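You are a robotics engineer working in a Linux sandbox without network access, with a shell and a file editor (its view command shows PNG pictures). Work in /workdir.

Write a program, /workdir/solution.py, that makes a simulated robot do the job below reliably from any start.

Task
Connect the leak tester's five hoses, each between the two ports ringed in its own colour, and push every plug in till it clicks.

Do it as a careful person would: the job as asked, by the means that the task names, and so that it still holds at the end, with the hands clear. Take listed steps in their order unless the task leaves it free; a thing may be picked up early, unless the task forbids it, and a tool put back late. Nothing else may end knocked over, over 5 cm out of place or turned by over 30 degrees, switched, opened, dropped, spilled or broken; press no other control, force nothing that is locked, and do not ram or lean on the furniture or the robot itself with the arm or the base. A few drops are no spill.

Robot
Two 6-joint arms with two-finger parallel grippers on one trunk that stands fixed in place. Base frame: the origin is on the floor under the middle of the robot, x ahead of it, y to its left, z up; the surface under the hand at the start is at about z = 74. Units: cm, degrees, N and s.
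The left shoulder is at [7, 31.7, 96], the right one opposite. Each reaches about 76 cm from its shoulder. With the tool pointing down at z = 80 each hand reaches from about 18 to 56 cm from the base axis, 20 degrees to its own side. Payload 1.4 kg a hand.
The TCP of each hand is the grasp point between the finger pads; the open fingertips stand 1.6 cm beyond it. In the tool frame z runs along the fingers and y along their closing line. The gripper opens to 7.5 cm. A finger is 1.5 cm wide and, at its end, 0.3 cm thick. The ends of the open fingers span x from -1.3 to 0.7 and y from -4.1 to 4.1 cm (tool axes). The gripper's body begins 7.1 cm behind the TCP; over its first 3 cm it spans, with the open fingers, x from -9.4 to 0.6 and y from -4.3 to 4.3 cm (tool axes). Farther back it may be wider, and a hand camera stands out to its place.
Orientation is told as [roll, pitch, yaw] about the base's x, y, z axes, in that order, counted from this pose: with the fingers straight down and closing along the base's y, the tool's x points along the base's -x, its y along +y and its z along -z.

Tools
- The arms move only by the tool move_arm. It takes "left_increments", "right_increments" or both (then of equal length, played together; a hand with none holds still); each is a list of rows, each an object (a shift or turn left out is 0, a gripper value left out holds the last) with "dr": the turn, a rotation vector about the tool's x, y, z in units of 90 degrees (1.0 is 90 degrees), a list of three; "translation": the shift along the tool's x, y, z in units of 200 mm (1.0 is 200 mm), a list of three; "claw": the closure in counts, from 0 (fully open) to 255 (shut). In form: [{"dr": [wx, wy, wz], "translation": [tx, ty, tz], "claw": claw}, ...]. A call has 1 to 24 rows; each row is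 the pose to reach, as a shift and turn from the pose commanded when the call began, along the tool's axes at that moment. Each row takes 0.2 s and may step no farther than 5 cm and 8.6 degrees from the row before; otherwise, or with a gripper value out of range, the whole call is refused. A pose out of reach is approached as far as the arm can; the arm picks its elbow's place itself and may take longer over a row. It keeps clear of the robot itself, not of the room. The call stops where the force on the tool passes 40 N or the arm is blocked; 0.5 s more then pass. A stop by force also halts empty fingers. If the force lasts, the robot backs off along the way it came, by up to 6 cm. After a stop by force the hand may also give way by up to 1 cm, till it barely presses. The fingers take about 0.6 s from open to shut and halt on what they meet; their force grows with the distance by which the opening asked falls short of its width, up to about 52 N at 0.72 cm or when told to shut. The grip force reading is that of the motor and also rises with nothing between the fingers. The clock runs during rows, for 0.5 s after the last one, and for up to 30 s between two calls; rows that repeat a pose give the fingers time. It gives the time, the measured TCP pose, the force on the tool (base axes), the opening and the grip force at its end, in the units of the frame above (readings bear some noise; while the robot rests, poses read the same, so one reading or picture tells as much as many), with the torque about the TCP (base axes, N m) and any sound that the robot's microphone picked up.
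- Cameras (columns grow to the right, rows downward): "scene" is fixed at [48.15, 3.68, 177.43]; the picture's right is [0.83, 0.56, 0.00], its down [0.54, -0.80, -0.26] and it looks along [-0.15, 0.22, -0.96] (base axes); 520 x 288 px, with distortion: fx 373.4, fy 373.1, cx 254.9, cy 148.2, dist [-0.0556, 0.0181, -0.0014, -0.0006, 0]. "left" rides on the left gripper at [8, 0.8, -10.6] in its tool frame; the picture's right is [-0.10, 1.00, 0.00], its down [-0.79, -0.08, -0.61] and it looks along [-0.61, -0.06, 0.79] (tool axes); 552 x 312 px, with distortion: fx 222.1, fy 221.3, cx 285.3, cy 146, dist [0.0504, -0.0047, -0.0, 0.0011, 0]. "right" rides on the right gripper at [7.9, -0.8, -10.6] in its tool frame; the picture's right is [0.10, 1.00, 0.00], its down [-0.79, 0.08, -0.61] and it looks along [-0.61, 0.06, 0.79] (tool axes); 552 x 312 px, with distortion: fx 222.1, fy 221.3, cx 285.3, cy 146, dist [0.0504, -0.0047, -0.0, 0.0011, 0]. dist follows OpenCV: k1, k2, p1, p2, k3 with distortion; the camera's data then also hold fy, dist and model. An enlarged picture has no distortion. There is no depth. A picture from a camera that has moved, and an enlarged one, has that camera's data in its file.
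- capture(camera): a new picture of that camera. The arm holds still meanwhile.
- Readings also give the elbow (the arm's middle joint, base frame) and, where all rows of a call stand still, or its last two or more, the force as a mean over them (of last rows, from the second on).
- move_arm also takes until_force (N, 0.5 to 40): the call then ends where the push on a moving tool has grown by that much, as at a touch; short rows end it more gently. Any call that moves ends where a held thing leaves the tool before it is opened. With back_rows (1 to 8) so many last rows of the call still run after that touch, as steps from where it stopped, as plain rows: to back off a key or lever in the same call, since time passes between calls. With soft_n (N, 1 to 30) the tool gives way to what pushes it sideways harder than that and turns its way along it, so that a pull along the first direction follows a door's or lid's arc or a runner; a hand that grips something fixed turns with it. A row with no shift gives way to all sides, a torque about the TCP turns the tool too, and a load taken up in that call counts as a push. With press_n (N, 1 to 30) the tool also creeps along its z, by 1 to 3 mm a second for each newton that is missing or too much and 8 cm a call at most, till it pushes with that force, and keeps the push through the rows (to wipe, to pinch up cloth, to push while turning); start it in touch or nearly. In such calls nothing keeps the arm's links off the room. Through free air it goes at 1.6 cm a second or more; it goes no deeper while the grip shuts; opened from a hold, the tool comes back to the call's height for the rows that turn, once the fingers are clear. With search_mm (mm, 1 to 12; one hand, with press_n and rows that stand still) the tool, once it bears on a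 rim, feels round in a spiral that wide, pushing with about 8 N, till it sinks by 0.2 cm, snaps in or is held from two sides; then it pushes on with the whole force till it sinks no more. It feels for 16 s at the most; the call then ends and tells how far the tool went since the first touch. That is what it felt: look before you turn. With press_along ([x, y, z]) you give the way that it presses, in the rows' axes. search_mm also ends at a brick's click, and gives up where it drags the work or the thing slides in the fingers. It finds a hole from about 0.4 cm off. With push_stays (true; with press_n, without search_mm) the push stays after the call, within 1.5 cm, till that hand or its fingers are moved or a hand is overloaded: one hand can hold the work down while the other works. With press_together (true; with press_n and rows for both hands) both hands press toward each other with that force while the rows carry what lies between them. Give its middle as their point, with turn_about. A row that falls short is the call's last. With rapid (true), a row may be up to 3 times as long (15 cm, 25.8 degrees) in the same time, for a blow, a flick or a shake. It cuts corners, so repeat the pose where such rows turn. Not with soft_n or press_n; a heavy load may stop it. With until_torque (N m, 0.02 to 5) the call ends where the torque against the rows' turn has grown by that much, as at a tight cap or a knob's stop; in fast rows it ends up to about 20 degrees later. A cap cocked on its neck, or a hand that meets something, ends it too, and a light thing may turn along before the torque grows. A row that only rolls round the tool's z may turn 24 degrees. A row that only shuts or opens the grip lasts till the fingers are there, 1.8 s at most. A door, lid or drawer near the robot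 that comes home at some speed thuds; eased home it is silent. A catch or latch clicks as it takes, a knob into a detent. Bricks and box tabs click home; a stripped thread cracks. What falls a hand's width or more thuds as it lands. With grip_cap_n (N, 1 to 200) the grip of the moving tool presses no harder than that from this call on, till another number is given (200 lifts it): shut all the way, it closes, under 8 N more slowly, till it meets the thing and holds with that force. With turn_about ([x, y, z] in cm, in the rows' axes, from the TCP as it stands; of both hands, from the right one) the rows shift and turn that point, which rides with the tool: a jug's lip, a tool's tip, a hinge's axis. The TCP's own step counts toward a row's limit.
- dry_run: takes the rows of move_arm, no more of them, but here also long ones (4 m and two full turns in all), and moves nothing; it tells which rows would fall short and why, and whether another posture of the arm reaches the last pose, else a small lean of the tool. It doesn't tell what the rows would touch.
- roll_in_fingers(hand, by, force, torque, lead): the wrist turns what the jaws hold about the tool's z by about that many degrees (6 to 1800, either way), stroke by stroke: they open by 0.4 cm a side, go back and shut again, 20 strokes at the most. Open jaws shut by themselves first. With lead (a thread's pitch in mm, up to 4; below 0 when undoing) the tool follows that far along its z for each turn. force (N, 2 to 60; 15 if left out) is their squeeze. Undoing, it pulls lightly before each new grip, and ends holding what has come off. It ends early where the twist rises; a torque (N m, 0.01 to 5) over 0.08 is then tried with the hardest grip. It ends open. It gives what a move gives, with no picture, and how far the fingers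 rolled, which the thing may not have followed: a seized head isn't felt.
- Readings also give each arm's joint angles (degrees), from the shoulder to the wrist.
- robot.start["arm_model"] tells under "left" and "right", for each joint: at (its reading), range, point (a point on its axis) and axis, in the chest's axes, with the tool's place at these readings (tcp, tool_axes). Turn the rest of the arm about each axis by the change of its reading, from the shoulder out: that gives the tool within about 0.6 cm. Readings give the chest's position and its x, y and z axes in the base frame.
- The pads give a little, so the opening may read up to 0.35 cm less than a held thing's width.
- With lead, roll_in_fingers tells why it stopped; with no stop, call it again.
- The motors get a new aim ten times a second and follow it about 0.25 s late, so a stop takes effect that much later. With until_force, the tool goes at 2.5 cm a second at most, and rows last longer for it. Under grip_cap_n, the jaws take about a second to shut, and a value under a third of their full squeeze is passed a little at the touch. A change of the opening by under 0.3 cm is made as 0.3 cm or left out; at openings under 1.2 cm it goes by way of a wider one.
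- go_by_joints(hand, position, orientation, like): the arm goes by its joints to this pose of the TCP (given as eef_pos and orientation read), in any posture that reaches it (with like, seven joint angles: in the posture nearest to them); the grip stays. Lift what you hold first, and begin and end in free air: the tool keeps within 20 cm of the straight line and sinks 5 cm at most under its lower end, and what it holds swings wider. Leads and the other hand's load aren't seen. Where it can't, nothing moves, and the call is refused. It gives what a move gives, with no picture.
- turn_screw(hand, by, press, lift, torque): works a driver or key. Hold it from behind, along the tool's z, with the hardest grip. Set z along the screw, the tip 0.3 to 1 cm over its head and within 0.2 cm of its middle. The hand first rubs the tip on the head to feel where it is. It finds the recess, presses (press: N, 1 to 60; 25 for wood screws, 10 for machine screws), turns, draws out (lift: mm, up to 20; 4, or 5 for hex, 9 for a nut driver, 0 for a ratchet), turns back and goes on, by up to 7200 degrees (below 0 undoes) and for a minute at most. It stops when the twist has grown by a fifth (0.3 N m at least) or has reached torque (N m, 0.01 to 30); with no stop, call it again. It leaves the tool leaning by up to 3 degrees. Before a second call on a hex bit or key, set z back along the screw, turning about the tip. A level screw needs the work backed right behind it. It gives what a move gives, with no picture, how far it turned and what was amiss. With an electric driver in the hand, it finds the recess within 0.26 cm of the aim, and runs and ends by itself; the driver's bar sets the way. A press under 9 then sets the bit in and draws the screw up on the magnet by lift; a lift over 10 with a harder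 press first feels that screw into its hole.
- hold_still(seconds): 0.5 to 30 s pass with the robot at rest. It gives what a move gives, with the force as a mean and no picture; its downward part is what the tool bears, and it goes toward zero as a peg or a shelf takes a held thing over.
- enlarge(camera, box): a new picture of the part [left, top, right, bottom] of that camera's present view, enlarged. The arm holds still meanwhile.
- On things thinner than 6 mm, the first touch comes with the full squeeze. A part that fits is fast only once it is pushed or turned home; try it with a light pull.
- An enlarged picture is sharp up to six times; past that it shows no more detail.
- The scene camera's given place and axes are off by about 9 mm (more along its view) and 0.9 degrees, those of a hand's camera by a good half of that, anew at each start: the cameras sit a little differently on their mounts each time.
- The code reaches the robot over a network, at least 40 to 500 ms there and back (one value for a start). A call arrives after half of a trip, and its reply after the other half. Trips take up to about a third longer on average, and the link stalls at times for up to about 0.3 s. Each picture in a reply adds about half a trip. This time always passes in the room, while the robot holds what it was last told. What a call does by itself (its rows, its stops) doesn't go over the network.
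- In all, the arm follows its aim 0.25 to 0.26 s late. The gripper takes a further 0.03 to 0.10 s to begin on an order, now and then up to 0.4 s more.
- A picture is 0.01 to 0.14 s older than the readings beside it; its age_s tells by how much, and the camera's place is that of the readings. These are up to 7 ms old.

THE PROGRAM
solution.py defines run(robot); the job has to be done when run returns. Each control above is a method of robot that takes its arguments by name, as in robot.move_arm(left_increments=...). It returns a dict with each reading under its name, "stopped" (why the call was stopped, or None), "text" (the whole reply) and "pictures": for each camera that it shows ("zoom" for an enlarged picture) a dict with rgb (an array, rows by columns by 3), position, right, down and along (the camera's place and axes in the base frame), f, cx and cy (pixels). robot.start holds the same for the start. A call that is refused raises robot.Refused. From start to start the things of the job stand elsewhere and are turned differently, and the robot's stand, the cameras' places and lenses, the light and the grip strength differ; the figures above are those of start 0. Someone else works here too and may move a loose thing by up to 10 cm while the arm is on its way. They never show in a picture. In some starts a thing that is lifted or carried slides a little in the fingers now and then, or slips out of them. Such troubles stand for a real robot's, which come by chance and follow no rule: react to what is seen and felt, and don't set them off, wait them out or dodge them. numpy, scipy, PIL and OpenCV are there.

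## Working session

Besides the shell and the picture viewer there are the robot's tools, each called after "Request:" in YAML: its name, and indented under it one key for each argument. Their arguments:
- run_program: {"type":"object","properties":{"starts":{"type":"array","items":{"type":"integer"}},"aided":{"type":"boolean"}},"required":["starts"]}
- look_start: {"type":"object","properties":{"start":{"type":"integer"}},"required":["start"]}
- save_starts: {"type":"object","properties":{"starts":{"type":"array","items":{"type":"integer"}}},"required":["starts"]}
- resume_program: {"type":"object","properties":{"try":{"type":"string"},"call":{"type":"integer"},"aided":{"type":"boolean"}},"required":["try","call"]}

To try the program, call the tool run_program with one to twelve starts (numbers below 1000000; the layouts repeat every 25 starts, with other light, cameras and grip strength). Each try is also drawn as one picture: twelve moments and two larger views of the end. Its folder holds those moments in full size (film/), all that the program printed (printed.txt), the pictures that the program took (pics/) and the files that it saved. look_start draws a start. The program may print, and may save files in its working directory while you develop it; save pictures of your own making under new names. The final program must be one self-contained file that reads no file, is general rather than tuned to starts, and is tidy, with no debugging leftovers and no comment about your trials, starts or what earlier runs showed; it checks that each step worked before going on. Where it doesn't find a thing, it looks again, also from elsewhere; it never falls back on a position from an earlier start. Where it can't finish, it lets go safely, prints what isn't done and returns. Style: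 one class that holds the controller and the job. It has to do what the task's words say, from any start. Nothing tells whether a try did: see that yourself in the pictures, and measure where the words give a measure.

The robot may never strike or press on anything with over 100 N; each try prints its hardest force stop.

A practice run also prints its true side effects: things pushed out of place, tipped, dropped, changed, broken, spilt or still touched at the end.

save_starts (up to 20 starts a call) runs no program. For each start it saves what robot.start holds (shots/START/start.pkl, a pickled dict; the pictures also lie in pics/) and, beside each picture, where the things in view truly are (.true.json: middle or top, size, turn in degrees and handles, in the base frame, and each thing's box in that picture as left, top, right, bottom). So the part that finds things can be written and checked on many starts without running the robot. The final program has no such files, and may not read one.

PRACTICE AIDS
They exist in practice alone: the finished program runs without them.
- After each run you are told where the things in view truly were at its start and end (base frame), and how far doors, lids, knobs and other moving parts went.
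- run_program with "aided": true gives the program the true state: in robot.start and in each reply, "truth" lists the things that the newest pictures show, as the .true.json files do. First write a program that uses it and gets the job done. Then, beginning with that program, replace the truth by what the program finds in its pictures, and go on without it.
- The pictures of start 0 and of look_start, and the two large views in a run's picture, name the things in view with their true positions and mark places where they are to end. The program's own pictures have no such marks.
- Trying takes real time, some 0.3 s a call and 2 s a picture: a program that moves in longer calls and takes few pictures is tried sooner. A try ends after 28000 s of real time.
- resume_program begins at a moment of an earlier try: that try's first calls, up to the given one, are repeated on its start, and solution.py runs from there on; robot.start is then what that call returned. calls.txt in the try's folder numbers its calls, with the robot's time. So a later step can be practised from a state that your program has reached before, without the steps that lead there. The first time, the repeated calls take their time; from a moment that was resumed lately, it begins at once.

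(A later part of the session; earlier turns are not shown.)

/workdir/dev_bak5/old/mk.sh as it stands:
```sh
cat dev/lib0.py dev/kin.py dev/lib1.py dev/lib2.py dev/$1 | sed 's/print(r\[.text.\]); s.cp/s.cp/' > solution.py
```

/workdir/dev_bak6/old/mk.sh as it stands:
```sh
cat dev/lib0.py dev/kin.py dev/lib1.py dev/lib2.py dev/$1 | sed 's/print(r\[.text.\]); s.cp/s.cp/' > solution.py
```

View /workdir/tmp/b.png

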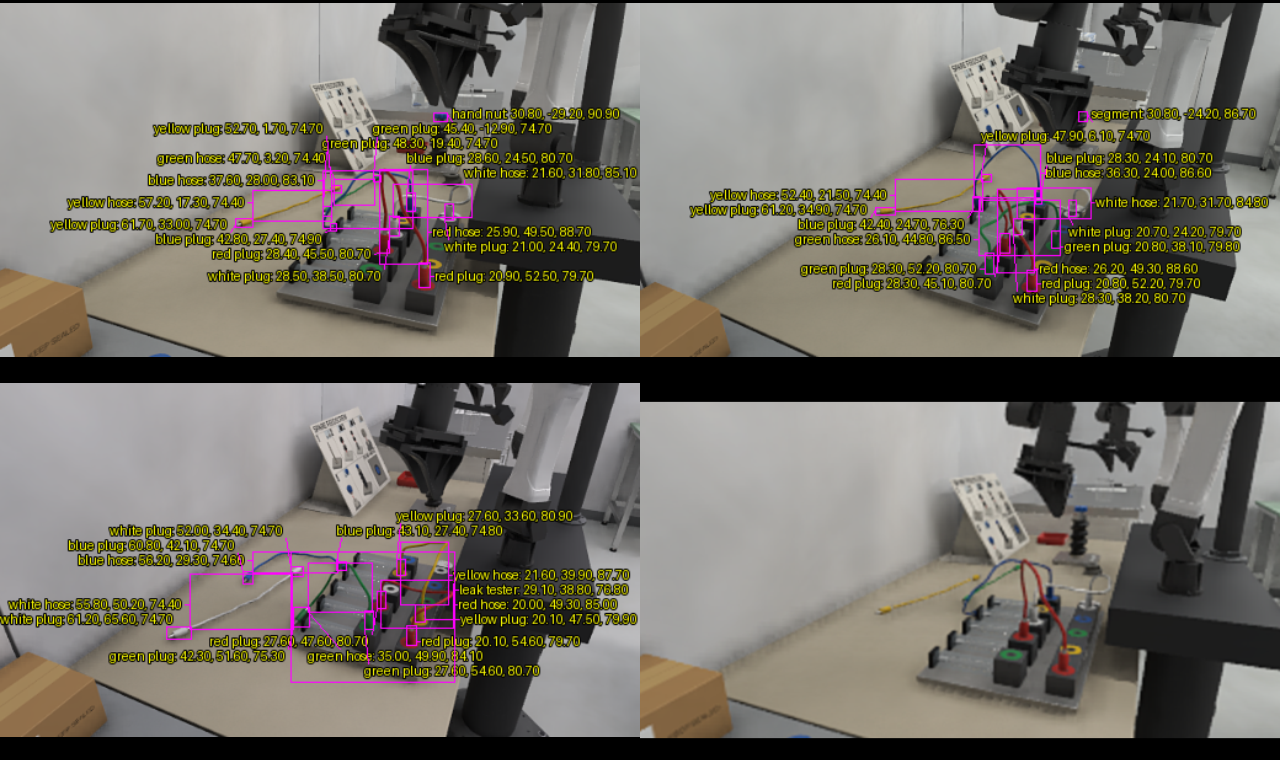

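```bash
cd /workdir; ls; ls dev; wc -l dev/*.py; cat dev/mk.sh; cat tmp/sub.py
```

```text
__pycache__
dev
dev_bak5
dev_bak6
pics
runs
shots
solution.py
start0
tmp
core.py
dbg.py
geo.py
job.py
l.py
l.sh
load.py
m.py
mk.sh
old
p.py
parts.py
plug.py
raw.sh
s.py
see.py
v.py
v.sh
x1.py
x2.py
x3.py
x4.py
x5.py
x6.py
   358 dev/core.py
    49 dev/dbg.py
   128 dev/geo.py
   722 dev/job.py
     8 dev/l.py
    19 dev/load.py
    15 dev/m.py
    16 dev/p.py
    64 dev/parts.py
   267 dev/plug.py
    36 dev/s.py
   159 dev/see.py
     8 dev/v.py
    27 dev/x1.py
    51 dev/x2.py
    18 dev/x3.py
    13 dev/x4.py
     8 dev/x5.py
    24 dev/x6.py
  1990 total
cd /workdir/dev; cat geo.py parts.py see.py $( [ -f plug.py ] && echo plug.py ) core.py $( [ -f job.py ] && echo job.py ) dbg.py $1 > ../solution.py; python3 -m py_compile ../solution.py
def sub(f, old, new):
    p='/workdir/dev/'+f; s=open(p).read()
    assert s.count(old)==1, (f, s.count(old), old[:60])
    open(p,'w').write(s.replace(old,new))
def func(f, name, new):
    """replace a whole def (method or function) by new text"""
    import re
    p='/workdir/dev/'+f; L=open(p).read().split('\n')
    i=[k for k,l in enumerate(L) if re.match(r'(    )?def %s\('%name,l)]; assert len(i)==1,(name,i); i=i[0]
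    ind=len(L[i])-len(L[i].lstrip()); j=i+1
    while j<len(L) and (not L[j].strip() or len(L[j])-len(L[j].lstrip())>ind): j+=1
    while not L[j-1].strip(): j-=1
    L[i:j]=new.strip('\n').split('\n'); open(p,'w').write('\n'.join(L))
```

```bash
cd /workdir; cat dev/parts.py dev/core.py
```

```text
# ------------------------------------------------------ the things and the hand

COLOURS = ('red', 'yellow', 'green', 'blue', 'white')
MANIFOLD, BLOCKS = 0, 1

# The tester's frame starts at the middle port of the manifold; x runs towards the blocks.
PITCH = 7.
PORTS = {(row, k): np.array([7.5 * row, PITCH * (k - 2), 1. * row]) for row in (MANIFOLD, BLOCKS) for k in range(5)}
RING_RADIUS = 1.61
PORT_HEIGHT = 4.6
CHAMBER_RADIUS, CHAMBER_AXIS, CAP_FACE, ARCH_TOP = 1.4, -2., 20.1, 14.
# Boxes: x from, x to, y from, y to, top.
TESTER_BOXES = np.array([(-3, 20.6, -21.8, 18.2, -3.4), (-2.2, 2.2, -21.8, 17.5, 0)]
                        + [(5.3, 9.7, y - 2.2, y + 2.2, 1) for y in PITCH * np.arange(-2, 3)]
                        + [(9.7, CAP_FACE, y - 1.4, y + 1.4, -.6) for y in PITCH * np.arange(-2, 3)])
TESTER_MIDDLE = np.array([8.8, -1.8, 0])
SHELF_BOX = np.array([(-30, 16., -43.2, 43.2, 86.)])
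SHELF_ROOM, BASE_ROOM, LONGEST_SLIDE = 21., 12., 4.3

# Places on a plug are told by their distance from its tip.
SLEEVE_RADIUS, SLEEVE_FRONT, SLEEVE_REAR, NIPPLE_RADIUS = .7, 1.2, 3.9, .38
SLEEVE_MIDDLE = (SLEEVE_FRONT + SLEEVE_REAR) / 2
# Edges of a held plug: place, radius, angle round from the camera, and whether the edge is a rim.
HELD_EDGES = np.array(
    [(s, NIPPLE_RADIUS, a, 0) for s in np.linspace(.2, .5, 4) for a in (-90, 90)]
    + [(s, .65, a, 0) for s in np.linspace(1.7, 3.6, 6) for a in (-80, 80)]
    + [(s, .87 - .115 * s, a, 0) for s in np.linspace(4.25, 4.55, 4) for a in (-90, 90)]
    + [(s, radius, a, 1) for s, radius, wide, count in ((.125, NIPPLE_RADIUS, 55, 6), (1.22, .655, 70, 11), (3.9, .65, 65, 11), (4.625, .338, 45, 5))
       for a in np.linspace(-wide, wide, count)])
GRIP_PLACE, GRASP_OPENING, SLEEVE_GRIP = 2.7, 2.6, (1.05, 1.52)
FLAT_GIVE = .12
UPRIGHT_LEANS = -5., 37.
PAD = np.array([-.3, 0, 1.])
SIGHT = unit([-.36, 0, 1])

TIME_LIMIT, MOST_MISHAPS = 3600, 40
NOMINAL_TABLE = 74.
WHITE_OVER_TABLE = np.array([1, 1.05, 1.17])
JOINT_STIFFNESS = np.array([80., 80, 80, 10, 10, 10])
JOINT_FRICTION = np.array([.28, .6, .38, .18, .32, .3])


def claw_for(opening):
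    return int(np.clip(255 * (1 - opening / 7.5), 0, 255))


def hand_points(opening):
    """Points on the fingers, the gripper's body and the camera, in tool axes."""
    points = [(x, side * (opening / 2 + thick), 1.6 - back)
              for back in (0, .7, 1.5, 2.5, 4, 6) for x in (-.9 - .9 * back, -.3 - .4 * back, .4)
              for thick in (0, .3 + .34 * back) for side in (-1, 1)]
    points += [(x, side * (opening / 2 + thick), -5.3) for x in (-9.4, -7.8) for thick in (0, 1.5, 3) for side in (-1, 1)]
    points += product((-9.4, -6, -3, .6), (-4.3, 0, 4.3), (-7.1, -10.1))
    points += product((6.5, 9.5), (-2, 2), (-9, -12))
    return np.array(points)


def tops(boxes, points, margin):
    """Height of the highest box under each point."""
    x, y = points[:, :1], points[:, 1:2]
    over = (x > boxes[:, 0] - margin) & (x < boxes[:, 1] + margin) & (y > boxes[:, 2] - margin) & (y < boxes[:, 3] + margin)
    return np.where(over, boxes[:, 4], -np.inf).max(1)


class HoseJob:
    """Drives one arm, sees through its camera and does the job."""

    def __init__(self, robot):
        self.robot = robot
        self.reply = robot.start
        self.side = None
        self.tester = self.home = None
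        self.ports = {}
        self.table = NOMINAL_TABLE
        self.gains = np.ones(3, np.float32)
        self.seated = set()
        self.heard = set()
        self.held, self.trust, self.off_pad = None, 0, 0.
        self.loose = []
        self.tried = []
        self.setbacks = self.pivots = 0
        self.expected = None

    # ------------------------------------------------------------- the arm

    def use_arm(self, side):
        self.side = side
        self.arm = make_arm(self.robot.start['arm_model'][side], np.array(self.robot.start['chest position']))
        self.offsets, self.mount = np.zeros(6), np.zeros(6)
        self.sag, self.travel_sense = np.zeros(6), np.zeros(6)
        self.claw = 0
        picture = self.robot.start['pictures'][side]
        self.lens = self.in_tool_axes(picture, self.robot.start)
        self.take_reply(self.reply)
        self.reset_command()

    def read_pose(self, reply):
        angles = reply[self.side + '_orientation']
        return np.array(reply[self.side + '_eef_pos']), Rotation.from_euler('xyz', angles, degrees=True).as_matrix() @ TOOL_DOWN

    def take_reply(self, reply):
        """Keeps a reply's readings: q as read, p and R as they truly are."""
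        self.reply = reply
        self.q = inverse(self.arm, *self.read_pose(reply))
        self.p, self.R = forward(self.arm, self.q + self.offsets)[:2]
        self.opening = reply[self.side + '_opening']
        self.heard.update(word for line in reply.get('text', '').splitlines() if line.startswith('heard')
                          for word in ('snap', 'pop') if word in line)

    def reset_command(self):
        """Makes the commanded pose known again: the arm is sent to where it is."""
        self.command = self.read_pose(self.reply)
        self.sag = np.zeros(6)
        try:
            self.take_reply(self.robot.go_by_joints(
                hand=self.side, position=list(self.reply[self.side + '_eef_pos']),
                orientation=list(self.reply[self.side + '_orientation']), like=list(self.reply[self.side + '_joint angles'])))
        except self.robot.Refused as error:  #dbg
            say('reset refused', error)  #dbg
        except self.robot.Refused:
            pass

    def joints_for(self, p, R):
        return inverse(self.arm, p, R) - self.offsets

    def path(self, start, goal):
        """Joint readings at short steps to a goal: on a straight line where the joints allow it."""
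        first, last = forward(self.arm, start)[0], forward(self.arm, goal)[0]
        shares = np.linspace(0, 1, int(max(norm(last - first) / 2, np.abs(goal - start).max() / 5)) + 2)[1:]
        by_joints = [start + (goal - start) * share for share in shares]
        straight = [inverse(self.arm, first + (last - first) * share, forward(self.arm, q)[1]) for share, q in zip(shares, by_joints)]
        least = min(joint_margin(self.arm, start), joint_margin(self.arm, goal), 3) - .5
        return straight if all(joint_margin(self.arm, q) > least for q in straight) else by_joints

    def drive(self, *goals, step=4., **options):
        """Commands joint readings one after the other and eases to a halt; a stop is an error."""
        path = [inverse(self.arm, *self.command)]
        for goal in goals:
            path += self.path(path[-1], np.clip(goal, *(self.arm.limits + [.5, -.5]).T))
        poses = [forward(self.arm, q)[:2] for q in path]
        spans = [max(norm(b[0] - a[0]) / step, norm(to_vector(a[1].T @ b[1])) / min(7.5, 2 + 2 * step), np.abs(q - before).max() / 8, 1e-6)
                 for a, b, before, q in zip(poses, poses[1:], path, path[1:])]
        along = np.r_[0, np.cumsum(spans)]
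        to_go = np.cumsum(np.r_[0, .2, .45, .7, np.ones(int(along[-1]))])
        stations = along[-1] - to_go[to_go < along[-1]][::-1]
        poses = [forward(self.arm, q)[:2] for q in np.transpose([np.interp(stations, along, joint) for joint in np.transpose(path)])]
        while poses:
            batch, poses = poses[:24], poses[24:]
            p, R = self.command
            rows = [dict(dr=list(to_vector(R.T @ b) / 90), translation=list(R.T @ (a - p) / 20), claw=self.claw) for a, b in batch]
            self.command = batch[-1]
            if not self.move(rows, **options):
                return

    def move(self, rows, **options):
        """Plays rows; tells whether the arm could follow all of them."""
        self.take_reply(self.robot.move_arm(**{self.side + '_increments': rows}, **options))
        self.trace('move')  #dbg
        reason = self.reply['stopped']
        short = any(line.startswith(f'{self.side} hand ') for line in self.reply['text'].splitlines())
        if reason or short:
            self.reset_command()
        if reason:
            raise RuntimeError(f'the arm stopped: {reason}')
        return not short

    def pause(self, seconds=.5):
        self.take_reply(self.robot.hold_still(seconds=seconds))

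    def give_way(self, q, force, point):
        """How far the soft joints give when the tool presses with a force at a point."""
        _, _, axes, points = forward(self.arm, q + self.offsets)
        return np.degrees(np.cross(axes, (point - points) / 100) @ force / JOINT_STIFFNESS)

    def go(self, p, R, via=(), step=4., push=None, **options):
        """One move to a true pose, with the joints' friction, sag and give allowed for.

        push is a force to press with and its point.
        """
        if norm(p - self.p) > 6:
            self.sag = np.zeros(6)
        goal = self.joints_for(p, R)
        stops = [self.joints_for(*pose) for pose in via]
        error = goal - (stops[-1] if stops else self.q)
        self.travel_sense = np.where(np.abs(error) > .12, np.sign(error), .8 * self.travel_sense)
        lead = self.sag + (0 if push is None else self.give_way(goal, *push))
        self.drive(*[q + lead for q in stops], goal + lead + self.travel_sense * JOINT_FRICTION, step=step, **options)
        say('  . err', self.robot.n, push is not None, *np.r_[goal - self.q, self.travel_sense, self.sag, self.q].round(2))  #dbg
        return goal - self.q

    def settle(self, p, R, tolerance=.15, tries=5, point=PAD, via=(), step=4.):
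        """Moves through free air until a point of the tool is where it should be; gives up if it is held back."""
        def miss():
            return self.p + self.R @ point - p - R @ point

        before = np.zeros(3)
        for _ in range(tries):
            error = self.go(p, R, via, step)
            via = ()
            if norm(miss()) > 1.5:
                self.pause()
                error = self.joints_for(p, R) - self.q
            if norm(miss()) < tolerance:
                return True
            if norm(miss()) > 2.5:
                self.reset_command()
            elif norm(miss()) > .4 and norm(miss() - before) < .15 * norm(before):
                say('held back', miss())  #dbg
                break
            else:
                self.sag = self.sag + .55 * error * min(.8 / norm(miss()), 1) * (np.abs(error) > .12)
            before = miss()
        if norm(miss()) > .5:
            self.sag = np.zeros(6)
        return False

    def set_grip(self, opening, force=200):
        self.claw = claw_for(opening)
        self.move([dict(claw=self.claw)], grip_cap_n=force)

    # ------------------------------------------------------------ the room

    def on_tester(self, local):
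        origin, yaw = self.tester
        return origin + np.asarray(local, float) @ turn(UP, yaw).T

    def tester_local(self, points):
        origin, yaw = self.tester
        return (points - origin) @ turn(UP, yaw)

    def port(self, key):
        return self.on_tester(PORTS[key])

    def open_ports(self, colour):
        return [self.ports[row, colour] for row in (BLOCKS, MANIFOLD) if self.ports[row, colour] not in self.seated]

    def begun(self):
        """Colours of the hoses that have one end seated."""
        return [colour for colour in COLOURS if self.seated and len(self.open_ports(colour)) == 1]

    def own_side(self):
        """The side of the tester that the arm stands on: 1 or -1."""
        return np.sign(self.arm.points[0][1])

    def lane(self, colour):
        return PORTS[self.ports[BLOCKS, colour]][1]

    def clearance(self, points, margin=.3, hoses=False):
        """Height of each point over the table, the shelf, the tester, its seated plugs and, if asked, their arches."""
        floor = np.maximum(self.table, tops(SHELF_BOX, points, 1.5))
        if self.tester:
            boxes = [(x - .7, x + .7, y - .7, y + .7, z + 4) for x, y, z in (PORTS[key] for key in self.seated)]
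            if hoses and self.seated:
                lanes = [PORTS[key][1] for key in self.seated]
                boxes.append((-1, 8.5, min(lanes), max(lanes), ARCH_TOP))
                boxes += [(7.5, 26, self.lane(colour) - 2, self.lane(colour) + 2, ARCH_TOP) for colour in self.begun()]
            floor = np.maximum(floor, self.tester[0][2] + tops(np.array(list(TESTER_BOXES) + boxes), self.tester_local(points), margin))
        return points[:, 2] - floor

    def reachable(self, p, R, margin=3.):
        """Whether the joints allow a pose, with the camera clear of the arm's own base."""
        return (joint_margin(self.arm, self.joints_for(p, R)) > margin
                and norm((p + R @ self.lens.origin - self.arm.points[0])[:2]) > BASE_ROOM)

    def outward(self, p):
        """Heading from the arm's base to a point."""
        return bearing(p - self.arm.points[0])

    def raised(self, p, R, height):
        """The nearest pose within reach that has the pads at a height or above."""
        pad = p + R @ PAD
        away = level(self.outward(pad))
        for drop, back, lean in sorted(product((0, 3, 6, 10), (0, 3, 6, 10, 15), (0, 10, 20, 30)), key=lambda c: c[0] * 3 + c[1] + c[2] / 4):
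            axes = turn(cross(away, UP), lean) @ R
            place = pad + UP * max(height - drop - pad[2], 0) - away * back - axes @ PAD
            if self.reachable(place, axes):
                return place, axes
        return p, R

    def travel(self, p, R, height=None, step=4., tolerance=2.5):
        """Goes up, across and down to a pose; over standing hoses it goes higher."""
        if height is None:
            height = self.table + 11
            if self.begun() or (self.seated and min(self.tester_local(np.array([self.p, p]))[:, 0]) < 18):
                height = self.table + 23
        via = [self.raised(self.p, self.R, height), self.raised(p, R, height)]
        return self.settle(p, R, tolerance, 4, via=via, step=step)

    # ---------------------------------------------------------- the camera

    def in_tool_axes(self, picture, reply):
        p, R = self.read_pose(reply)
        return SimpleNamespace(rgb=picture['rgb'].astype(np.float32), f=picture['f'], centre=np.array([picture['cx'], picture['cy']]),
                               origin=R.T @ (picture['position'] - p),
                               axes=R.T @ orthonormal([picture['right'], picture['down'], picture['along']]))

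    def placed(self, shot, p, R, mount=None):
        """The view of a picture that was taken with the tool at a true pose."""
        mount = self.mount if mount is None else mount
        return SimpleNamespace(rgb=shot.rgb, f=shot.f, centre=shot.centre, shot=shot,
                               origin=p + R @ (shot.origin + mount[:3]), axes=R @ from_vector(mount[3:]) @ shot.axes)

    def look(self, target=None, width=None):
        """A picture without distortion, taken at rest: all of the view, or so many cm of it around a point."""
        size = np.array(self.lens.rgb.shape[1::-1])
        half, middle = size / 2, size / 2
        if target is not None:
            view = self.placed(self.lens, self.p, self.R)
            depth = (target - view.origin) @ view.axes[:, 2]
            half = half * np.clip(view.f * width / depth / size[0], 1 / 6, 1)
            middle = np.clip(project(view, target), half, size - half)
        box = [int(round(v)) for v in np.r_[middle - half, middle + half]]
        for _ in range(4):
            picture = self.robot.enlarge(camera=self.side, box=box)
            self.seen(picture)  #dbg
            shot = self.in_tool_axes(picture['pictures']['zoom'], self.reply)
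            if norm(shot.origin - self.lens.origin) < .4 and norm(to_vector(shot.axes @ self.lens.axes.T)) < .3:
                break
            say('  . drift', shot.origin - self.lens.origin, to_vector(shot.axes @ self.lens.axes.T))  #dbg
            self.pause()
        shot.origin, shot.axes, shot.rgb = self.lens.origin, self.lens.axes, shot.rgb * self.gains
        return self.placed(shot, self.p, self.R)

    def balance(self, view):
        """Sets the white balance by a view that shows mostly the table."""
        white = np.median(view.rgb.reshape(-1, 3), 0) / self.gains * WHITE_OVER_TABLE
        gains = np.float32(white.min() / white)
        view.rgb, self.gains = view.rgb * gains / self.gains, gains

    def viewpoint(self, target, wishes, room=3.):
        """The first wished pose (heading, tilt, roll, distance) that can show a point above the fingers."""
        for heading, tilt, roll, distance in wishes:
            R = attitude(heading, tilt, roll)
            p = target - R @ (self.lens.origin + distance * SIGHT)
            points = p + hand_points(self.opening) @ R.T
            if self.reachable(p, R) and self.clearance(points, 2, True).min() > room:
                return p, R
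        return None

    # ---------------------------------------------------------- the tester

    def rest_pose(self, swung=50):
        """High up, to the arm's own side."""
        heading = swung * np.sign(self.arm.points[0][1])
        R = attitude(heading + 180, -10)
        return np.r_[self.arm.points[0][:2] + 24 * level(heading)[:2], self.table + 30], R

    def search_tester(self, swung):
        """Looks for the tester with this arm's camera, and turns towards any rings on its side."""
        base = self.arm.points[0]
        heading = swung * np.sign(base[1])
        pose = np.r_[base[:2] + 20 * level(heading)[:2], self.table + 23], attitude(heading + 180, 10)
        for shift, tilts in ((0, (10, 20, 30)), (-3, (20, 30, 10)), (2, (0, 10, 20)), (0, ())):
            self.travel(*pose)
            rings = [ring for ring in find_rings(self.look()) if abs(ring[1][2] - self.table - PORT_HEIGHT) < 5]
            found = fit_tester(rings)
            say('search', self.side, swung, len(rings), found and found[:2])  #dbg
            if found:
                self.tester, self.ports = found[:2], found[2]
                return True
            if len(rings) < 2 or np.mean([place[1] for _, place in rings]) / base[1] < .3:
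                break
            middle = np.mean([place for _, place in rings], 0) + [shift, 0, 0]
            pose = self.viewpoint(middle, [(180, t, 0, d) for d in (29, 26, 23, 20) for t in tilts], 9) or pose
        return False

    def find_tester(self):
        """Picks the arm that has the tester in front of it and parks the other."""
        for side in ('left', 'right'):
            self.use_arm(side)
            self.travel(*self.rest_pose(), height=self.table + 28)
        for swung, side in product((0, -25, 25), ('left', 'right')):
            self.use_arm(side)
            if self.search_tester(swung):
                return
            self.travel(*self.rest_pose(), height=self.table + 28)
        raise RuntimeError('the tester was not found')

    def match_rings(self, rings, within):
        """Pairs seen rings with ports, by colour and by the shift that suits most of them."""
        pairs = [(self.ports[row, colour], place) for colour, place in rings for row in (MANIFOLD, BLOCKS)
                 if (row, colour) in self.ports and abs(place[2] - self.tester[0][2]) < 4]
        shifts = [(place - self.on_tester(PORTS[key]))[:2] for key, place in pairs]
        groups = [[pair for pair, other in zip(pairs, shifts) if norm(other - shift) < 2.5] for shift in shifts if norm(shift) < within]
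        return max(groups, key=len, default=[])

    def calibrate(self):
        """Finds the joints' offsets, the camera's true seat and the tester's pose from views of the rings."""
        sightings = []
        wishes = [(180, 15, 0), (180, 35, 0), (150, 20, 22), (110, 20, 0), (110, 0, -20), (150, 5, -20), (180, 0, 0),
                  (210, 5, 20), (250, 0, 20), (250, 20, 0), (210, 20, -22)]
        for heading, tilt, roll in wishes:
            pose = self.viewpoint(self.on_tester([3.75, 0, 0]), [(heading, tilt + more, roll, d) for more in (0, 10, -10) for d in (25, 21)])
            if pose:
                self.settle(*pose, 2.5, 1, via=[self.raised(*pose, self.table + 14)])
                view = self.look()
                pairs = self.match_rings(find_rings(view), 6)
                say('calib', heading, tilt, roll, len(pairs))  #dbg
                if len(pairs) >= 3:
                    sightings.append((self.q, view.shot, [PORTS[key] for key, _ in pairs], project(view, np.array([p for _, p in pairs]))))
        if len(sightings) < 4:
            raise RuntimeError('too few views of the rings to calibrate the arm')
        origin = np.r_[self.tester[0][:2], self.table + PORT_HEIGHT]
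        spread = np.array([.01, .6, .6, 2, 2, 2] + [.45, .25, .8] + [.5] * 3 + [9, 9, .3, 9])

        def misses(x):
            values, found = x * spread, [x]
            for q, shot, ports, pixels in sightings:
                view = self.placed(shot, *forward(self.arm, q + values[:6])[:2], values[6:12])
                places = origin + values[12:15] + np.array(ports) @ turn(UP, self.tester[1] + values[15]).T
                found.append((project(view, places) - pixels).ravel() / (.008 * shot.f))
            return np.concatenate(found)

        fit = least_squares(misses, np.zeros(16), loss='soft_l1', f_scale=2)
        values = fit.x * spread
        self.offsets, self.mount = values[:6], values[6:12]
        self.tester = origin + values[12:15], self.tester[1] + values[15]
        self.table = self.tester[0][2] - PORT_HEIGHT
        self.p, self.R = forward(self.arm, self.q + self.offsets)[:2]
        say('calibrated', values[:12], self.tester, 'rms', np.std(fit.fun[16:]))  #dbg
```

```bash
cd /workdir; sed -n 1,400p dev/job.py
```

```text
    def port_views(self):
        """Views of the ports, one after the other."""
        middle = self.on_tester([3.75, 0, 0])
        for heading, roll in ((180, 0), (150, 15), (210, -15), (110, 0), (250, 0)):
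            pose = self.viewpoint(middle, [(heading, t, roll, d) for d in (27, 31, 35, 39) for t in (20, 10, 0, -10)], 2)
            if pose:
                self.travel(*pose)
                view = self.look(middle, 50)
                self.keep('tester', view)  #dbg
                yield view

    def check_tester(self):
        """Follows the tester if it has moved, and notes the colours of its ports."""
        for view in self.port_views():
            rings = find_rings(view)
            pairs = self.match_rings(rings, 13)
            if len(pairs) >= min(2, len(PORTS) - len(self.seated) - 1):
                self.follow([(key, on_plane(view, project(view, place), self.port(key)[2])) for key, place in pairs], .4)
                self.name_ports(view, rings)
                if len(self.ports) == len(PORTS):
                    return
        if len(self.ports) < len(PORTS):
            raise RuntimeError('the ports are not in sight')

    def name_ports(self, view, rings):
        """Notes the colour of each port that has none yet, from as much of its ring as shows."""
        for key, colour in product(PORTS, COLOURS):
            if key in self.ports.values() or (key[0], colour) in self.ports:
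                continue
            pixels = project(view, circle(self.port(key), .75 * RING_RADIUS))
            whole = any(name == colour and norm((place - self.port(key))[:2]) < 2 for name, place in rings)
            if whole or (colour != 'white' and np.mean(sample(likeness(view, colour), pixels) * in_frame(view, pixels) > .5) > .3):
                self.ports[key[0], colour] = key
        for row in (MANIFOLD, BLOCKS):
            colours = [colour for colour in COLOURS if (row, colour) not in self.ports]
            if len(colours) == 1:
                self.ports[row, colours[0]] = next(key for key in PORTS if key[0] == row and key not in self.ports.values())

    def follow(self, seen, least):
        """Moves the tester's known pose to suit ports seen elsewhere, if they are off by more than the least."""
        if max((norm(place - self.port(key)) for key, place in seen), default=0) < least:
            return
        origin, yaw = self.tester

        def misses(x):
            gaps = [(origin + turn(UP, yaw + x[2]) @ PORTS[key] - place)[:2] + x[:2] for key, place in seen]
            return np.r_[np.ravel(gaps) / .1, x[2] / 3]

        x = least_squares(misses, np.zeros(3)).x
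        say('follow', x, len(seen))  #dbg
        self.tester = origin + np.r_[x[:2], 0], yaw + x[2]

    def shortfall(self):
        """How far each end of the manifold has to move out for the hand to pass the robot's shelf."""
        ports = [self.port((MANIFOLD, k)) for k in range(5)]
        needs = [(SHELF_ROOM - x) * (abs(y) < SHELF_BOX[0, 3] + 4) for x, y, _ in ports]
        return np.array([max(needs[:2]), max(needs[3:])])

    def make_room(self):
        """Slides the tester out by a few cm where the shelf is in the hand's way."""
        for stroke in range(6):
            needs, spare = self.shortfall(), LONGEST_SLIDE - norm(self.on_tester(TESTER_MIDDLE) - self.home)
            if needs.max() < .4 or spare < .4:
                return
            say('room', needs, spare, self.tester)  #dbg
            if not stroke:
                self.clear_band(TESTER_BOXES[0, 1] + min(needs.max(), spare) + 2.6)
            self.pull_tester(4 * int(np.argmax(needs)), min(needs.max() + .2, 2 * spare))
            self.check_tester()

    def clear_band(self, edge):
        """Moves the plugs that lie in the tester's way farther out."""
        plugs = self.scan(self.on_tester([32, 0, -4]), COLOURS, True)
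        self.loose = [plug[2] for plug in plugs]
        for colour, _, guess, axis in plugs:
            x, y, _ = self.tester_local(guess)
            plug = x < edge and abs(y + 2) < 23 and self.measure_plug(colour, guess, axis)
            rough = plug and (self.plan_grasp(*plug, 1, True) or self.plan_grasp(*plug, -1, True))
            if rough:
                self.fetch(colour, *plug, rough, edge + 2)
                self.loose.append(self.p)
                self.release()

    def pull_tester(self, k, distance):
        """Takes one end of the tester by its block and draws it up and outwards, so that it slides."""
        out = level(self.tester[1])
        R = attitude(self.tester[1] + 180, 28)
        p = self.port((BLOCKS, k)) - 1.2 * UP - R @ PAD
        self.set_grip(5.6)
        self.travel(p - 4 * R[:, 2], R, self.table + 14, tolerance=.3)
        self.settle(p, R, .3, 2, step=1.5)
        self.set_grip(0)
        if self.opening > 3.8:
            start, force, moved = self.p, 18, 0.
            while force < 36 and moved < distance:
                self.go(start + out * min(moved + .6, distance), R, step=3, push=(force * unit(out + UP), p + R @ PAD))
                before, moved = moved, (self.p - start) @ out - .02 * force
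                force += 3 if moved < before + .5 else 0
                say('pull', force, self.p - start)  #dbg
                if self.p[2] > start[2] + 1.5:
                    break
            self.go(start + out * max(moved, 0), R, step=3)
        self.side_view(self.p, 90)  #dbg
        self.set_grip(5.6)
        self.go(self.p - 5 * R[:, 2], R, step=2.5)

    # -------------------------------------------------------- finding a plug

    def scan(self, target, colours, bare=False):
        """Colour, score, sleeve middle and tip direction of the loose plugs around a place on the table."""
        pose = self.viewpoint(target, [(self.outward(target) + 180, t, 0, d) for t in (-5, -15, -25, -35) for d in (38, 44, 50)])
        if not pose:
            return []
        self.travel(*pose)
        view = self.look(target, 54)
        if bare:
            self.balance(view)
        self.keep('survey', view)  #dbg
        return [(colour, score, middle, axis) for colour in colours
                for score, middle, axis in spot_plugs(view, colour, self.table, (0, 20, 40) if colour in self.begun() else (0,))
                if self.in_work_area(middle) and in_frame(view, project(view, middle + np.outer((-4, 3), axis))).all()]

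    def survey(self, colours):
        """Looks over the table until it shows a plug that can be taken; gives the handiest one seen."""
        found, self.loose = [], []
        for k, (x, y) in enumerate(((32, 0), (32, 26), (32, -26), (12, 30), (12, -30), (45, 12), (45, -12))):
            for colour, score, middle, axis in self.scan(self.on_tester([x, y * self.own_side(), -4]), colours, k == 0):
                self.loose.append(middle)
                sense = self.sense(colour)
                grasp = self.plan_grasp(middle, axis, sense)
                cost = grasp.cost if grasp else 14 if self.plan_grasp(middle, axis, sense, True) else 24
                cost += norm((middle - self.arm.points[0])[:2]) / 10 + 8 * max(1.15 - score, 0)
                cost += 4 * sum(norm(middle - place) < 3 for place in self.tried)
                found.append((cost, colour, middle, axis))
                say('spotted', colour, round(score, 2), self.tester_local(middle), axis, round(cost, 1))  #dbg
            if found and (min(plug[0] for plug in found) < 15 or k >= 2):
                return min(found, key=lambda plug: plug[0])[1:]
        self.setbacks += 2
        raise RuntimeError(f'no loose plug in sight: {", ".join(colours)}')

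    def in_work_area(self, place):
        x, y, _ = self.tester_local(place)
        on_tester = tops(TESTER_BOXES, np.array([[x, y]]), -2)[0] > -PORT_HEIGHT
        return -5 < x < 52 and abs(y) < 43 and not on_tester

    def is_free(self, place):
        """Whether a place lies outside the tester."""
        local = self.tester_local(place)
        return local[2] > tops(TESTER_BOXES, local[None], 0)[0]

    def side_pose(self, target, axis, side):
        """A pose that shows a plug broadside, from the left, the right or (side 0) between."""
        heading = self.outward(target) + 180
        options = []
        for swung, tilt, roll in product((0, 35, -35, 70, -70, 100, -100), range(-40, 11, 10), (0, 12, -12, 24, -24, 36, -36)):
            sight = attitude(heading + swung, tilt, roll) @ SIGHT
            aside = sight @ level(heading + 90)
            faults = (.38 - side * aside if side else abs(aside) - .15, abs(sight @ axis) - .55, sight[2] + .6)
            cost = abs(swung) / 12 + abs(roll) / 12 + abs(tilt - 10) / 10 + 60 * np.maximum(faults, 0).sum()
            options += [(cost + distance * .7, (heading + swung, tilt, roll, distance)) for distance in (22, 26, 31, 37)]
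        return self.viewpoint(target, [wish for _, wish in sorted(options)], 4)

    def measure_plug(self, colour, guess, axis):
        """Sleeve middle and tip direction of a plug near a guess, from views from its two sides."""
        views = []
        for side in (1, -1, 0):
            pose = self.side_pose(guess, axis, side)
            if not pose:
                continue
            if views and not self.begun():
                self.settle(*pose, 2.5, 2)
            else:
                self.travel(*pose)
            views.append(self.look(guess, 28))
            self.keep('close', views[-1], colour=colour, guess=guess)  #dbg
            plug = match_plug(views, colour, guess, self.table, self.is_free)
            if plug:
                say('measured', colour, self.tester_local(plug[0]), plug[1])  #dbg
                return plug
        return None

    # --------------------------------------------------------- taking a plug

    def sense(self, colour):
        """A first plug is taken with its hose away from the camera, a second with its hose towards it."""
        return -1 if colour in self.begun() else 1

    def plan_grasp(self, middle, axis, sense, rough=False):
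        """The best way to take a plug by its sleeve, with its tip towards the camera (sense 1) or away from it.

        A rough grasp serves only to move it. Where the hose rises towards the camera, the hand is set askew.
        """
        options = []
        for tilt, roll in product(range(-35, 26, 5), range(-55, 56, 5) if rough else range(-25, 26, 5)):
            R = turn(axis, roll) @ attitude(bearing(sense * axis), tilt)
            angle = lean(axis @ R)
            skew = -20 * np.sign(self.lens.origin[1]) * (-47 < angle < 0)
            if rough:
                cost = abs(roll) / 5 + abs(tilt) / 10
            elif -68 < angle < 81:
                cost = abs(roll) / 4 + (max(angle - 65, 0) / 4 if sense > 0 else 1 + abs(angle + 52) / 8 + abs(skew) / 10)
            else:
                continue
            options.append(SimpleNamespace(cost=cost, R=turn(UP, skew) @ R, sense=sense, opening=GRASP_OPENING + abs(skew) / 40))
        for grasp in sorted(options, key=lambda option: option.cost):
            R = grasp.R
            p = middle - axis * (GRIP_PLACE - SLEEVE_MIDDLE - .35 * (axis[2] < -.3)) - R @ PAD
            grasp.lift = max(self.table - (p + hand_points(2 * SLEEVE_RADIUS) @ R.T)[:, 2].min(), 0)
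            grasp.p = p + UP * grasp.lift
            if grasp.lift > (.6 if rough else .27) or not self.reachable(grasp.p, R, 5) or not self.reachable(p - 4 * R[:, 2], R, 0):
                continue
            points = grasp.p + hand_points(grasp.opening) @ R.T
            if (self.clearance(points, .5) > np.minimum(points[:, 2] - self.table, .4) - .01).all():
                return grasp
        return None

    def pick(self, colour, middle, axis, grasp):
        """Takes a plug, after one more look at it from just above."""
        p, R = grasp.p, grasp.R
        self.tried.append(middle)
        if self.begun():
            self.expected = colour, middle, axis
        self.claw = claw_for(grasp.opening)
        self.travel(p - 4 * R[:, 2], R, tolerance=.8)
        view = self.look(middle, 14)
        self.keep('hover', view, colour=colour, middle=middle, axis=axis)  #dbg
        shifts = np.array([(x, y, 0) for x in np.arange(-1.2, 1.3, .15) for y in np.arange(-1.2, 1.3, .15)])
        scores = score_plugs(view, likeness(view, colour), middle + shifts, np.tile(axis, (len(shifts), 1)))
        shift = shifts[np.argmax(scores)]
        say('hover', scores.max().round(2), shift, 'cost', grasp.cost, 'lift', grasp.lift)  #dbg
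        if scores.max() < .6 or np.abs(shift).max() > 1.1:
            raise RuntimeError(f'the {colour} plug has moved')
        if axis[2] > -.3:
            shift = (refine_plug([view], colour, middle + shift, axis, self.table)[0] - middle) * [1, 1, 0]
        else:
            shift = R[:, 1] * (shift @ R[:, 1])
        p = p + shift
        self.settle(p - 1.5 * R[:, 2], R, .25, 3, step=2)
        if grasp.lift > 0:
            self.go(p - .4 * UP, R, step=1)
        else:
            self.settle(p, R, .25, 3, step=1)
        say('grasp at', (self.p - p) @ R, 'dz', (self.p - p)[2], 'shift', shift)  #dbg
        if (self.p - p) @ R[:, 2] < -.65:
            raise RuntimeError(f'something keeps the hand off the {colour} plug')
        if axis[2] < -.3: self.side_view(middle, 30)  #dbg
        self.close_on(colour, axis, (middle + shift + axis * SLEEVE_MIDDLE - self.p - self.R @ PAD) @ axis)

    def close_on(self, colour, axis, length):
        """Shuts the fingers on a sleeve; on a plug that its hose would shove away, briskly."""
        self.set_grip(0, 200 if axis[2] < -.3 else 10)
        self.side_view(self.p, 30)  #dbg
        if not SLEEVE_GRIP[0] < self.opening < SLEEVE_GRIP[1]:
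            raise RuntimeError(f'the {colour} plug was missed')
        self.assume(lean(axis @ self.R), length, .2)
        say('picked', self.opening, self.held[0], round(lean(self.held[1])))  #dbg

    def better_place(self, colour, middle, axis, sense, edge):
        """A free place near a plug, beyond an edge in front of the tester, and a good grasp for it there."""
        others = [place for place in self.loose if norm(place - middle) > 3]
        options = []
        for x, y, heading in product((edge, edge + 2), range(-30, 31, 3), (-110, -90, -70, 0, 70, 90, 110)):
            place, way = self.on_tester([x, y, SLEEVE_RADIUS - PORT_HEIGHT]), level(self.tester[1] + heading)
            crowding = sum(max(7 - norm(place - other), 0) for other in others)
            taut = max(abs(y - self.lane(colour)) - 10, 0) * (colour in self.begun())
            effort = norm(place - middle) / 4 + abs(swing(UP, axis, way)) / 15 + max(-(place - middle) @ way, 0) / 3 + crowding + taut
            options.append((effort + max(norm((place - self.arm.points[0])[:2]) - 50, 0), place, way))
        trials = [(effort, place, way, self.plan_grasp(place, way, sense))
                  for effort, place, way in sorted(options, key=lambda option: option[0])[:24]]
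        trials = [trial for trial in trials if trial[3]]
        if not trials:
            raise RuntimeError(f'there is no better place for the {colour} plug')
        return min(trials, key=lambda trial: trial[0] + trial[3].cost)[1:]

    def fetch(self, colour, middle, axis, rough, edge=26.):
        """Takes a plug as best it can, brings it to a better place and there presses it home into a light grip."""
        place, way, grasp = self.better_place(colour, middle, axis, rough.sense, edge)
        say('fetch', colour, self.tester_local(middle), '->', self.tester_local(place), way, 'cost', rough.cost, grasp.cost)  #dbg
        self.pick(colour, middle, axis, rough)
        self.set_grip(0)
        via = [(self.p - 2 * self.R[:, 2] + UP, self.R), self.raised(grasp.p, grasp.R, self.table + 4)]
        self.settle(grasp.p + 1.6 * UP, grasp.R, .4, 2, via=via, step=2.5)
        self.check_hold()
        self.set_grip(0, 2)
        self.go(grasp.p, grasp.R, step=1, push=(-6 * UP, place))
        say('regrip', self.p - grasp.p)  #dbg
        self.go(self.p, grasp.R)
        self.close_on(colour, way, GRIP_PLACE)

    def check_hold(self):
        if self.opening < SLEEVE_GRIP[0]:
            raise RuntimeError('the plug has left the fingers')

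    def release(self, rise=6.):
        self.set_grip(GRASP_OPENING)
        self.held = None
        self.go(*self.raised(self.p, self.R, (self.p + self.R @ PAD)[2] + rise), step=2.5)

    def take(self, colour, middle, axis):
        """Gets a plug into a firm grip, the right way round; tells whether it did, or only laid its hose out anew."""
        sense = self.sense(colour)
        grasp = self.plan_grasp(middle, axis, sense)
        rough = grasp or self.plan_grasp(middle, axis, sense, True) or sense > 0 and self.plan_grasp(middle, axis, -1, True)
        if not rough:
            self.tried += [middle] * 2
            self.setbacks += 2
            raise RuntimeError(f'the {colour} plug is out of reach')
        if grasp or rough.sense != sense:
            self.pick(colour, middle, axis, rough)
        else:
            self.fetch(colour, middle, axis, rough)
        self.set_grip(0)
        if rough.sense != sense:
            self.lay_out()
        return rough.sense == sense

    def lay_out(self):
        """Lets a loose hose hang, trails it along the front of the tester and lets go."""
        way = self.tester[1] + 95 * self.own_side()
        R = attitude(way + 180 * (lean(self.held[1]) < 0), 0)
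        places = [self.on_tester([x, y * self.own_side(), 2.5 - PORT_HEIGHT]) - R @ PAD for x in (29, 26) for y in (14, 20, 8, 26, 2)]
        place = next((place for place in places if self.reachable(place, R)), places[0])
        behind = place - 16 * level(way)
        turned = min((attitude(self.outward(behind) + 180 + swung, 0) for swung in range(-105, 106, 15)), key=lambda axes: norm(to_vector(axes.T @ R)))
        via = [self.raised(self.p, self.R, self.table + 8), self.raised(self.p, self.R, self.table + 24),
               self.raised(behind, turned, self.table + 24)]
        self.settle(place, R, 1, 2, via=via, step=3)
        self.side_view(self.p, 120)  #dbg
        say('laid out', self.tester_local(self.p))  #dbg
        self.release()

    # ------------------------------------------------------ standing a plug up

    def hang_out(self, lane):
        """Lifts a loose hose until it hangs, and turns it to trail away from the tester."""
        R = attitude(self.tester[1] + 180, -20)
        above = self.raised(self.on_tester([CAP_FACE + 5, lane, 0]), R, self.table + 26)
        self.go(*above, via=[self.raised(self.p, self.R, self.table + 8), self.raised(self.p, self.R, self.table + 24)])
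        self.side_view(self.p - UP * 12, 90)  #dbg

    def measure_hold(self, colour):
        """Finds how the plug sits in the fingers, unless it was seen far better before; gives the view."""
        self.check_hold()
        view = self.look(self.p + self.R @ (self.held[0] - .5 * self.held[1]), 18)
        tool = self.placed(view.shot, np.zeros(3), np.eye(3))
        self.keep('held', view, colour=colour, held=self.held, tool=(tool.origin, tool.axes))  #dbg
        merit, tip, axis = fit_held(tool, colour, lean(self.held[1]), self.off_pad)
        self.trust = max(self.trust - .15, 0)
        if merit > max(self.trust, 1.3):
            self.held, self.trust = (tip, axis), merit
        return view

    def assume(self, angle, length=None, off_pad=0.):
        """Takes the plug to sit at a lean, until it is seen."""
        if length is None:
            length = np.clip((self.held[0] - PAD) @ self.held[1], 2, 3.6)
        axis = turn((0, 1, 0), angle) @ UP
        self.held, self.trust, self.off_pad = (PAD + length * axis - [off_pad, 0, 0], axis), 0, off_pad

    def pivot(self, face, heading, sense, end):
        """Turns the plug in a light grip: its tip rests on a face while the hand swings up to an end slant, then tilts.

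        The face is a cap on the camera's side (sense 1), where the fingertips end the stroke,
        or a chamber's flank on the other side (sense -1).
        """
        tip, axis = self.held
        angle, length, way = lean(axis), np.clip((tip - PAD) @ axis, 2, 3.8), level(heading) * sense
        force, tilts = (2.5, range(8, -20, -3)) if sense > 0 else (1.4, (-25, -21, -17))
        if sense > 0:
            face = face + UP * max(-.75 - length * cos(radians(end)), -3.15)

        def pose(slant, tilt, shift=0):
            R = attitude(heading, tilt)
            pad = face - way * NIPPLE_RADIUS + length * (UP * cos(radians(slant)) - way * sin(radians(slant)))
            return pad + shift - R @ PAD, R

        last = next((tilt for tilt in tilts if self.reachable(*pose(end, tilt, -way), 2)), tilts[-1])
        first = sense * min(sense * np.clip(sense * 38 - angle, -28, 25), sense * last)
        start = sense * (angle + first)
        above = pose(start, first, 6 * UP - way)
        via = [self.raised(self.p, self.R, face[2] + 8), self.raised(*above, self.table + 11), above]
        self.settle(*pose(start, first, -.9 * way), .4, 2, via=via, step=3)
        self.side_view(face)  #dbg
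        self.set_grip(0, 2)
        for tilt, via in ((first, [pose((start + end) / 2, first)]), (last, [])):
            for _ in range(4):
                self.go(*pose(end, tilt), via=via, step=.8, push=(way * force, face))
                short = (pose(end, tilt)[0] - self.p) @ way
                say('pivot', sense, round(start), round(tilt), round(force, 1), 'short', round(short, 2), 'dz', round(self.p[2] - pose(end, tilt)[0][2], 2))  #dbg
                if short < .4:
                    break
                via, force = [], force + .7
            self.side_view(face)  #dbg
        self.set_grip(0)
        if sense > 0:
            self.assume(end - last, off_pad=.3)
        else:
            self.assume(-last - 14, off_pad=-.15)
        self.go(*self.raised(*pose(end, last, -way), face[2] + 10), via=[pose(end, last, .5 * UP - way)], step=3)
```

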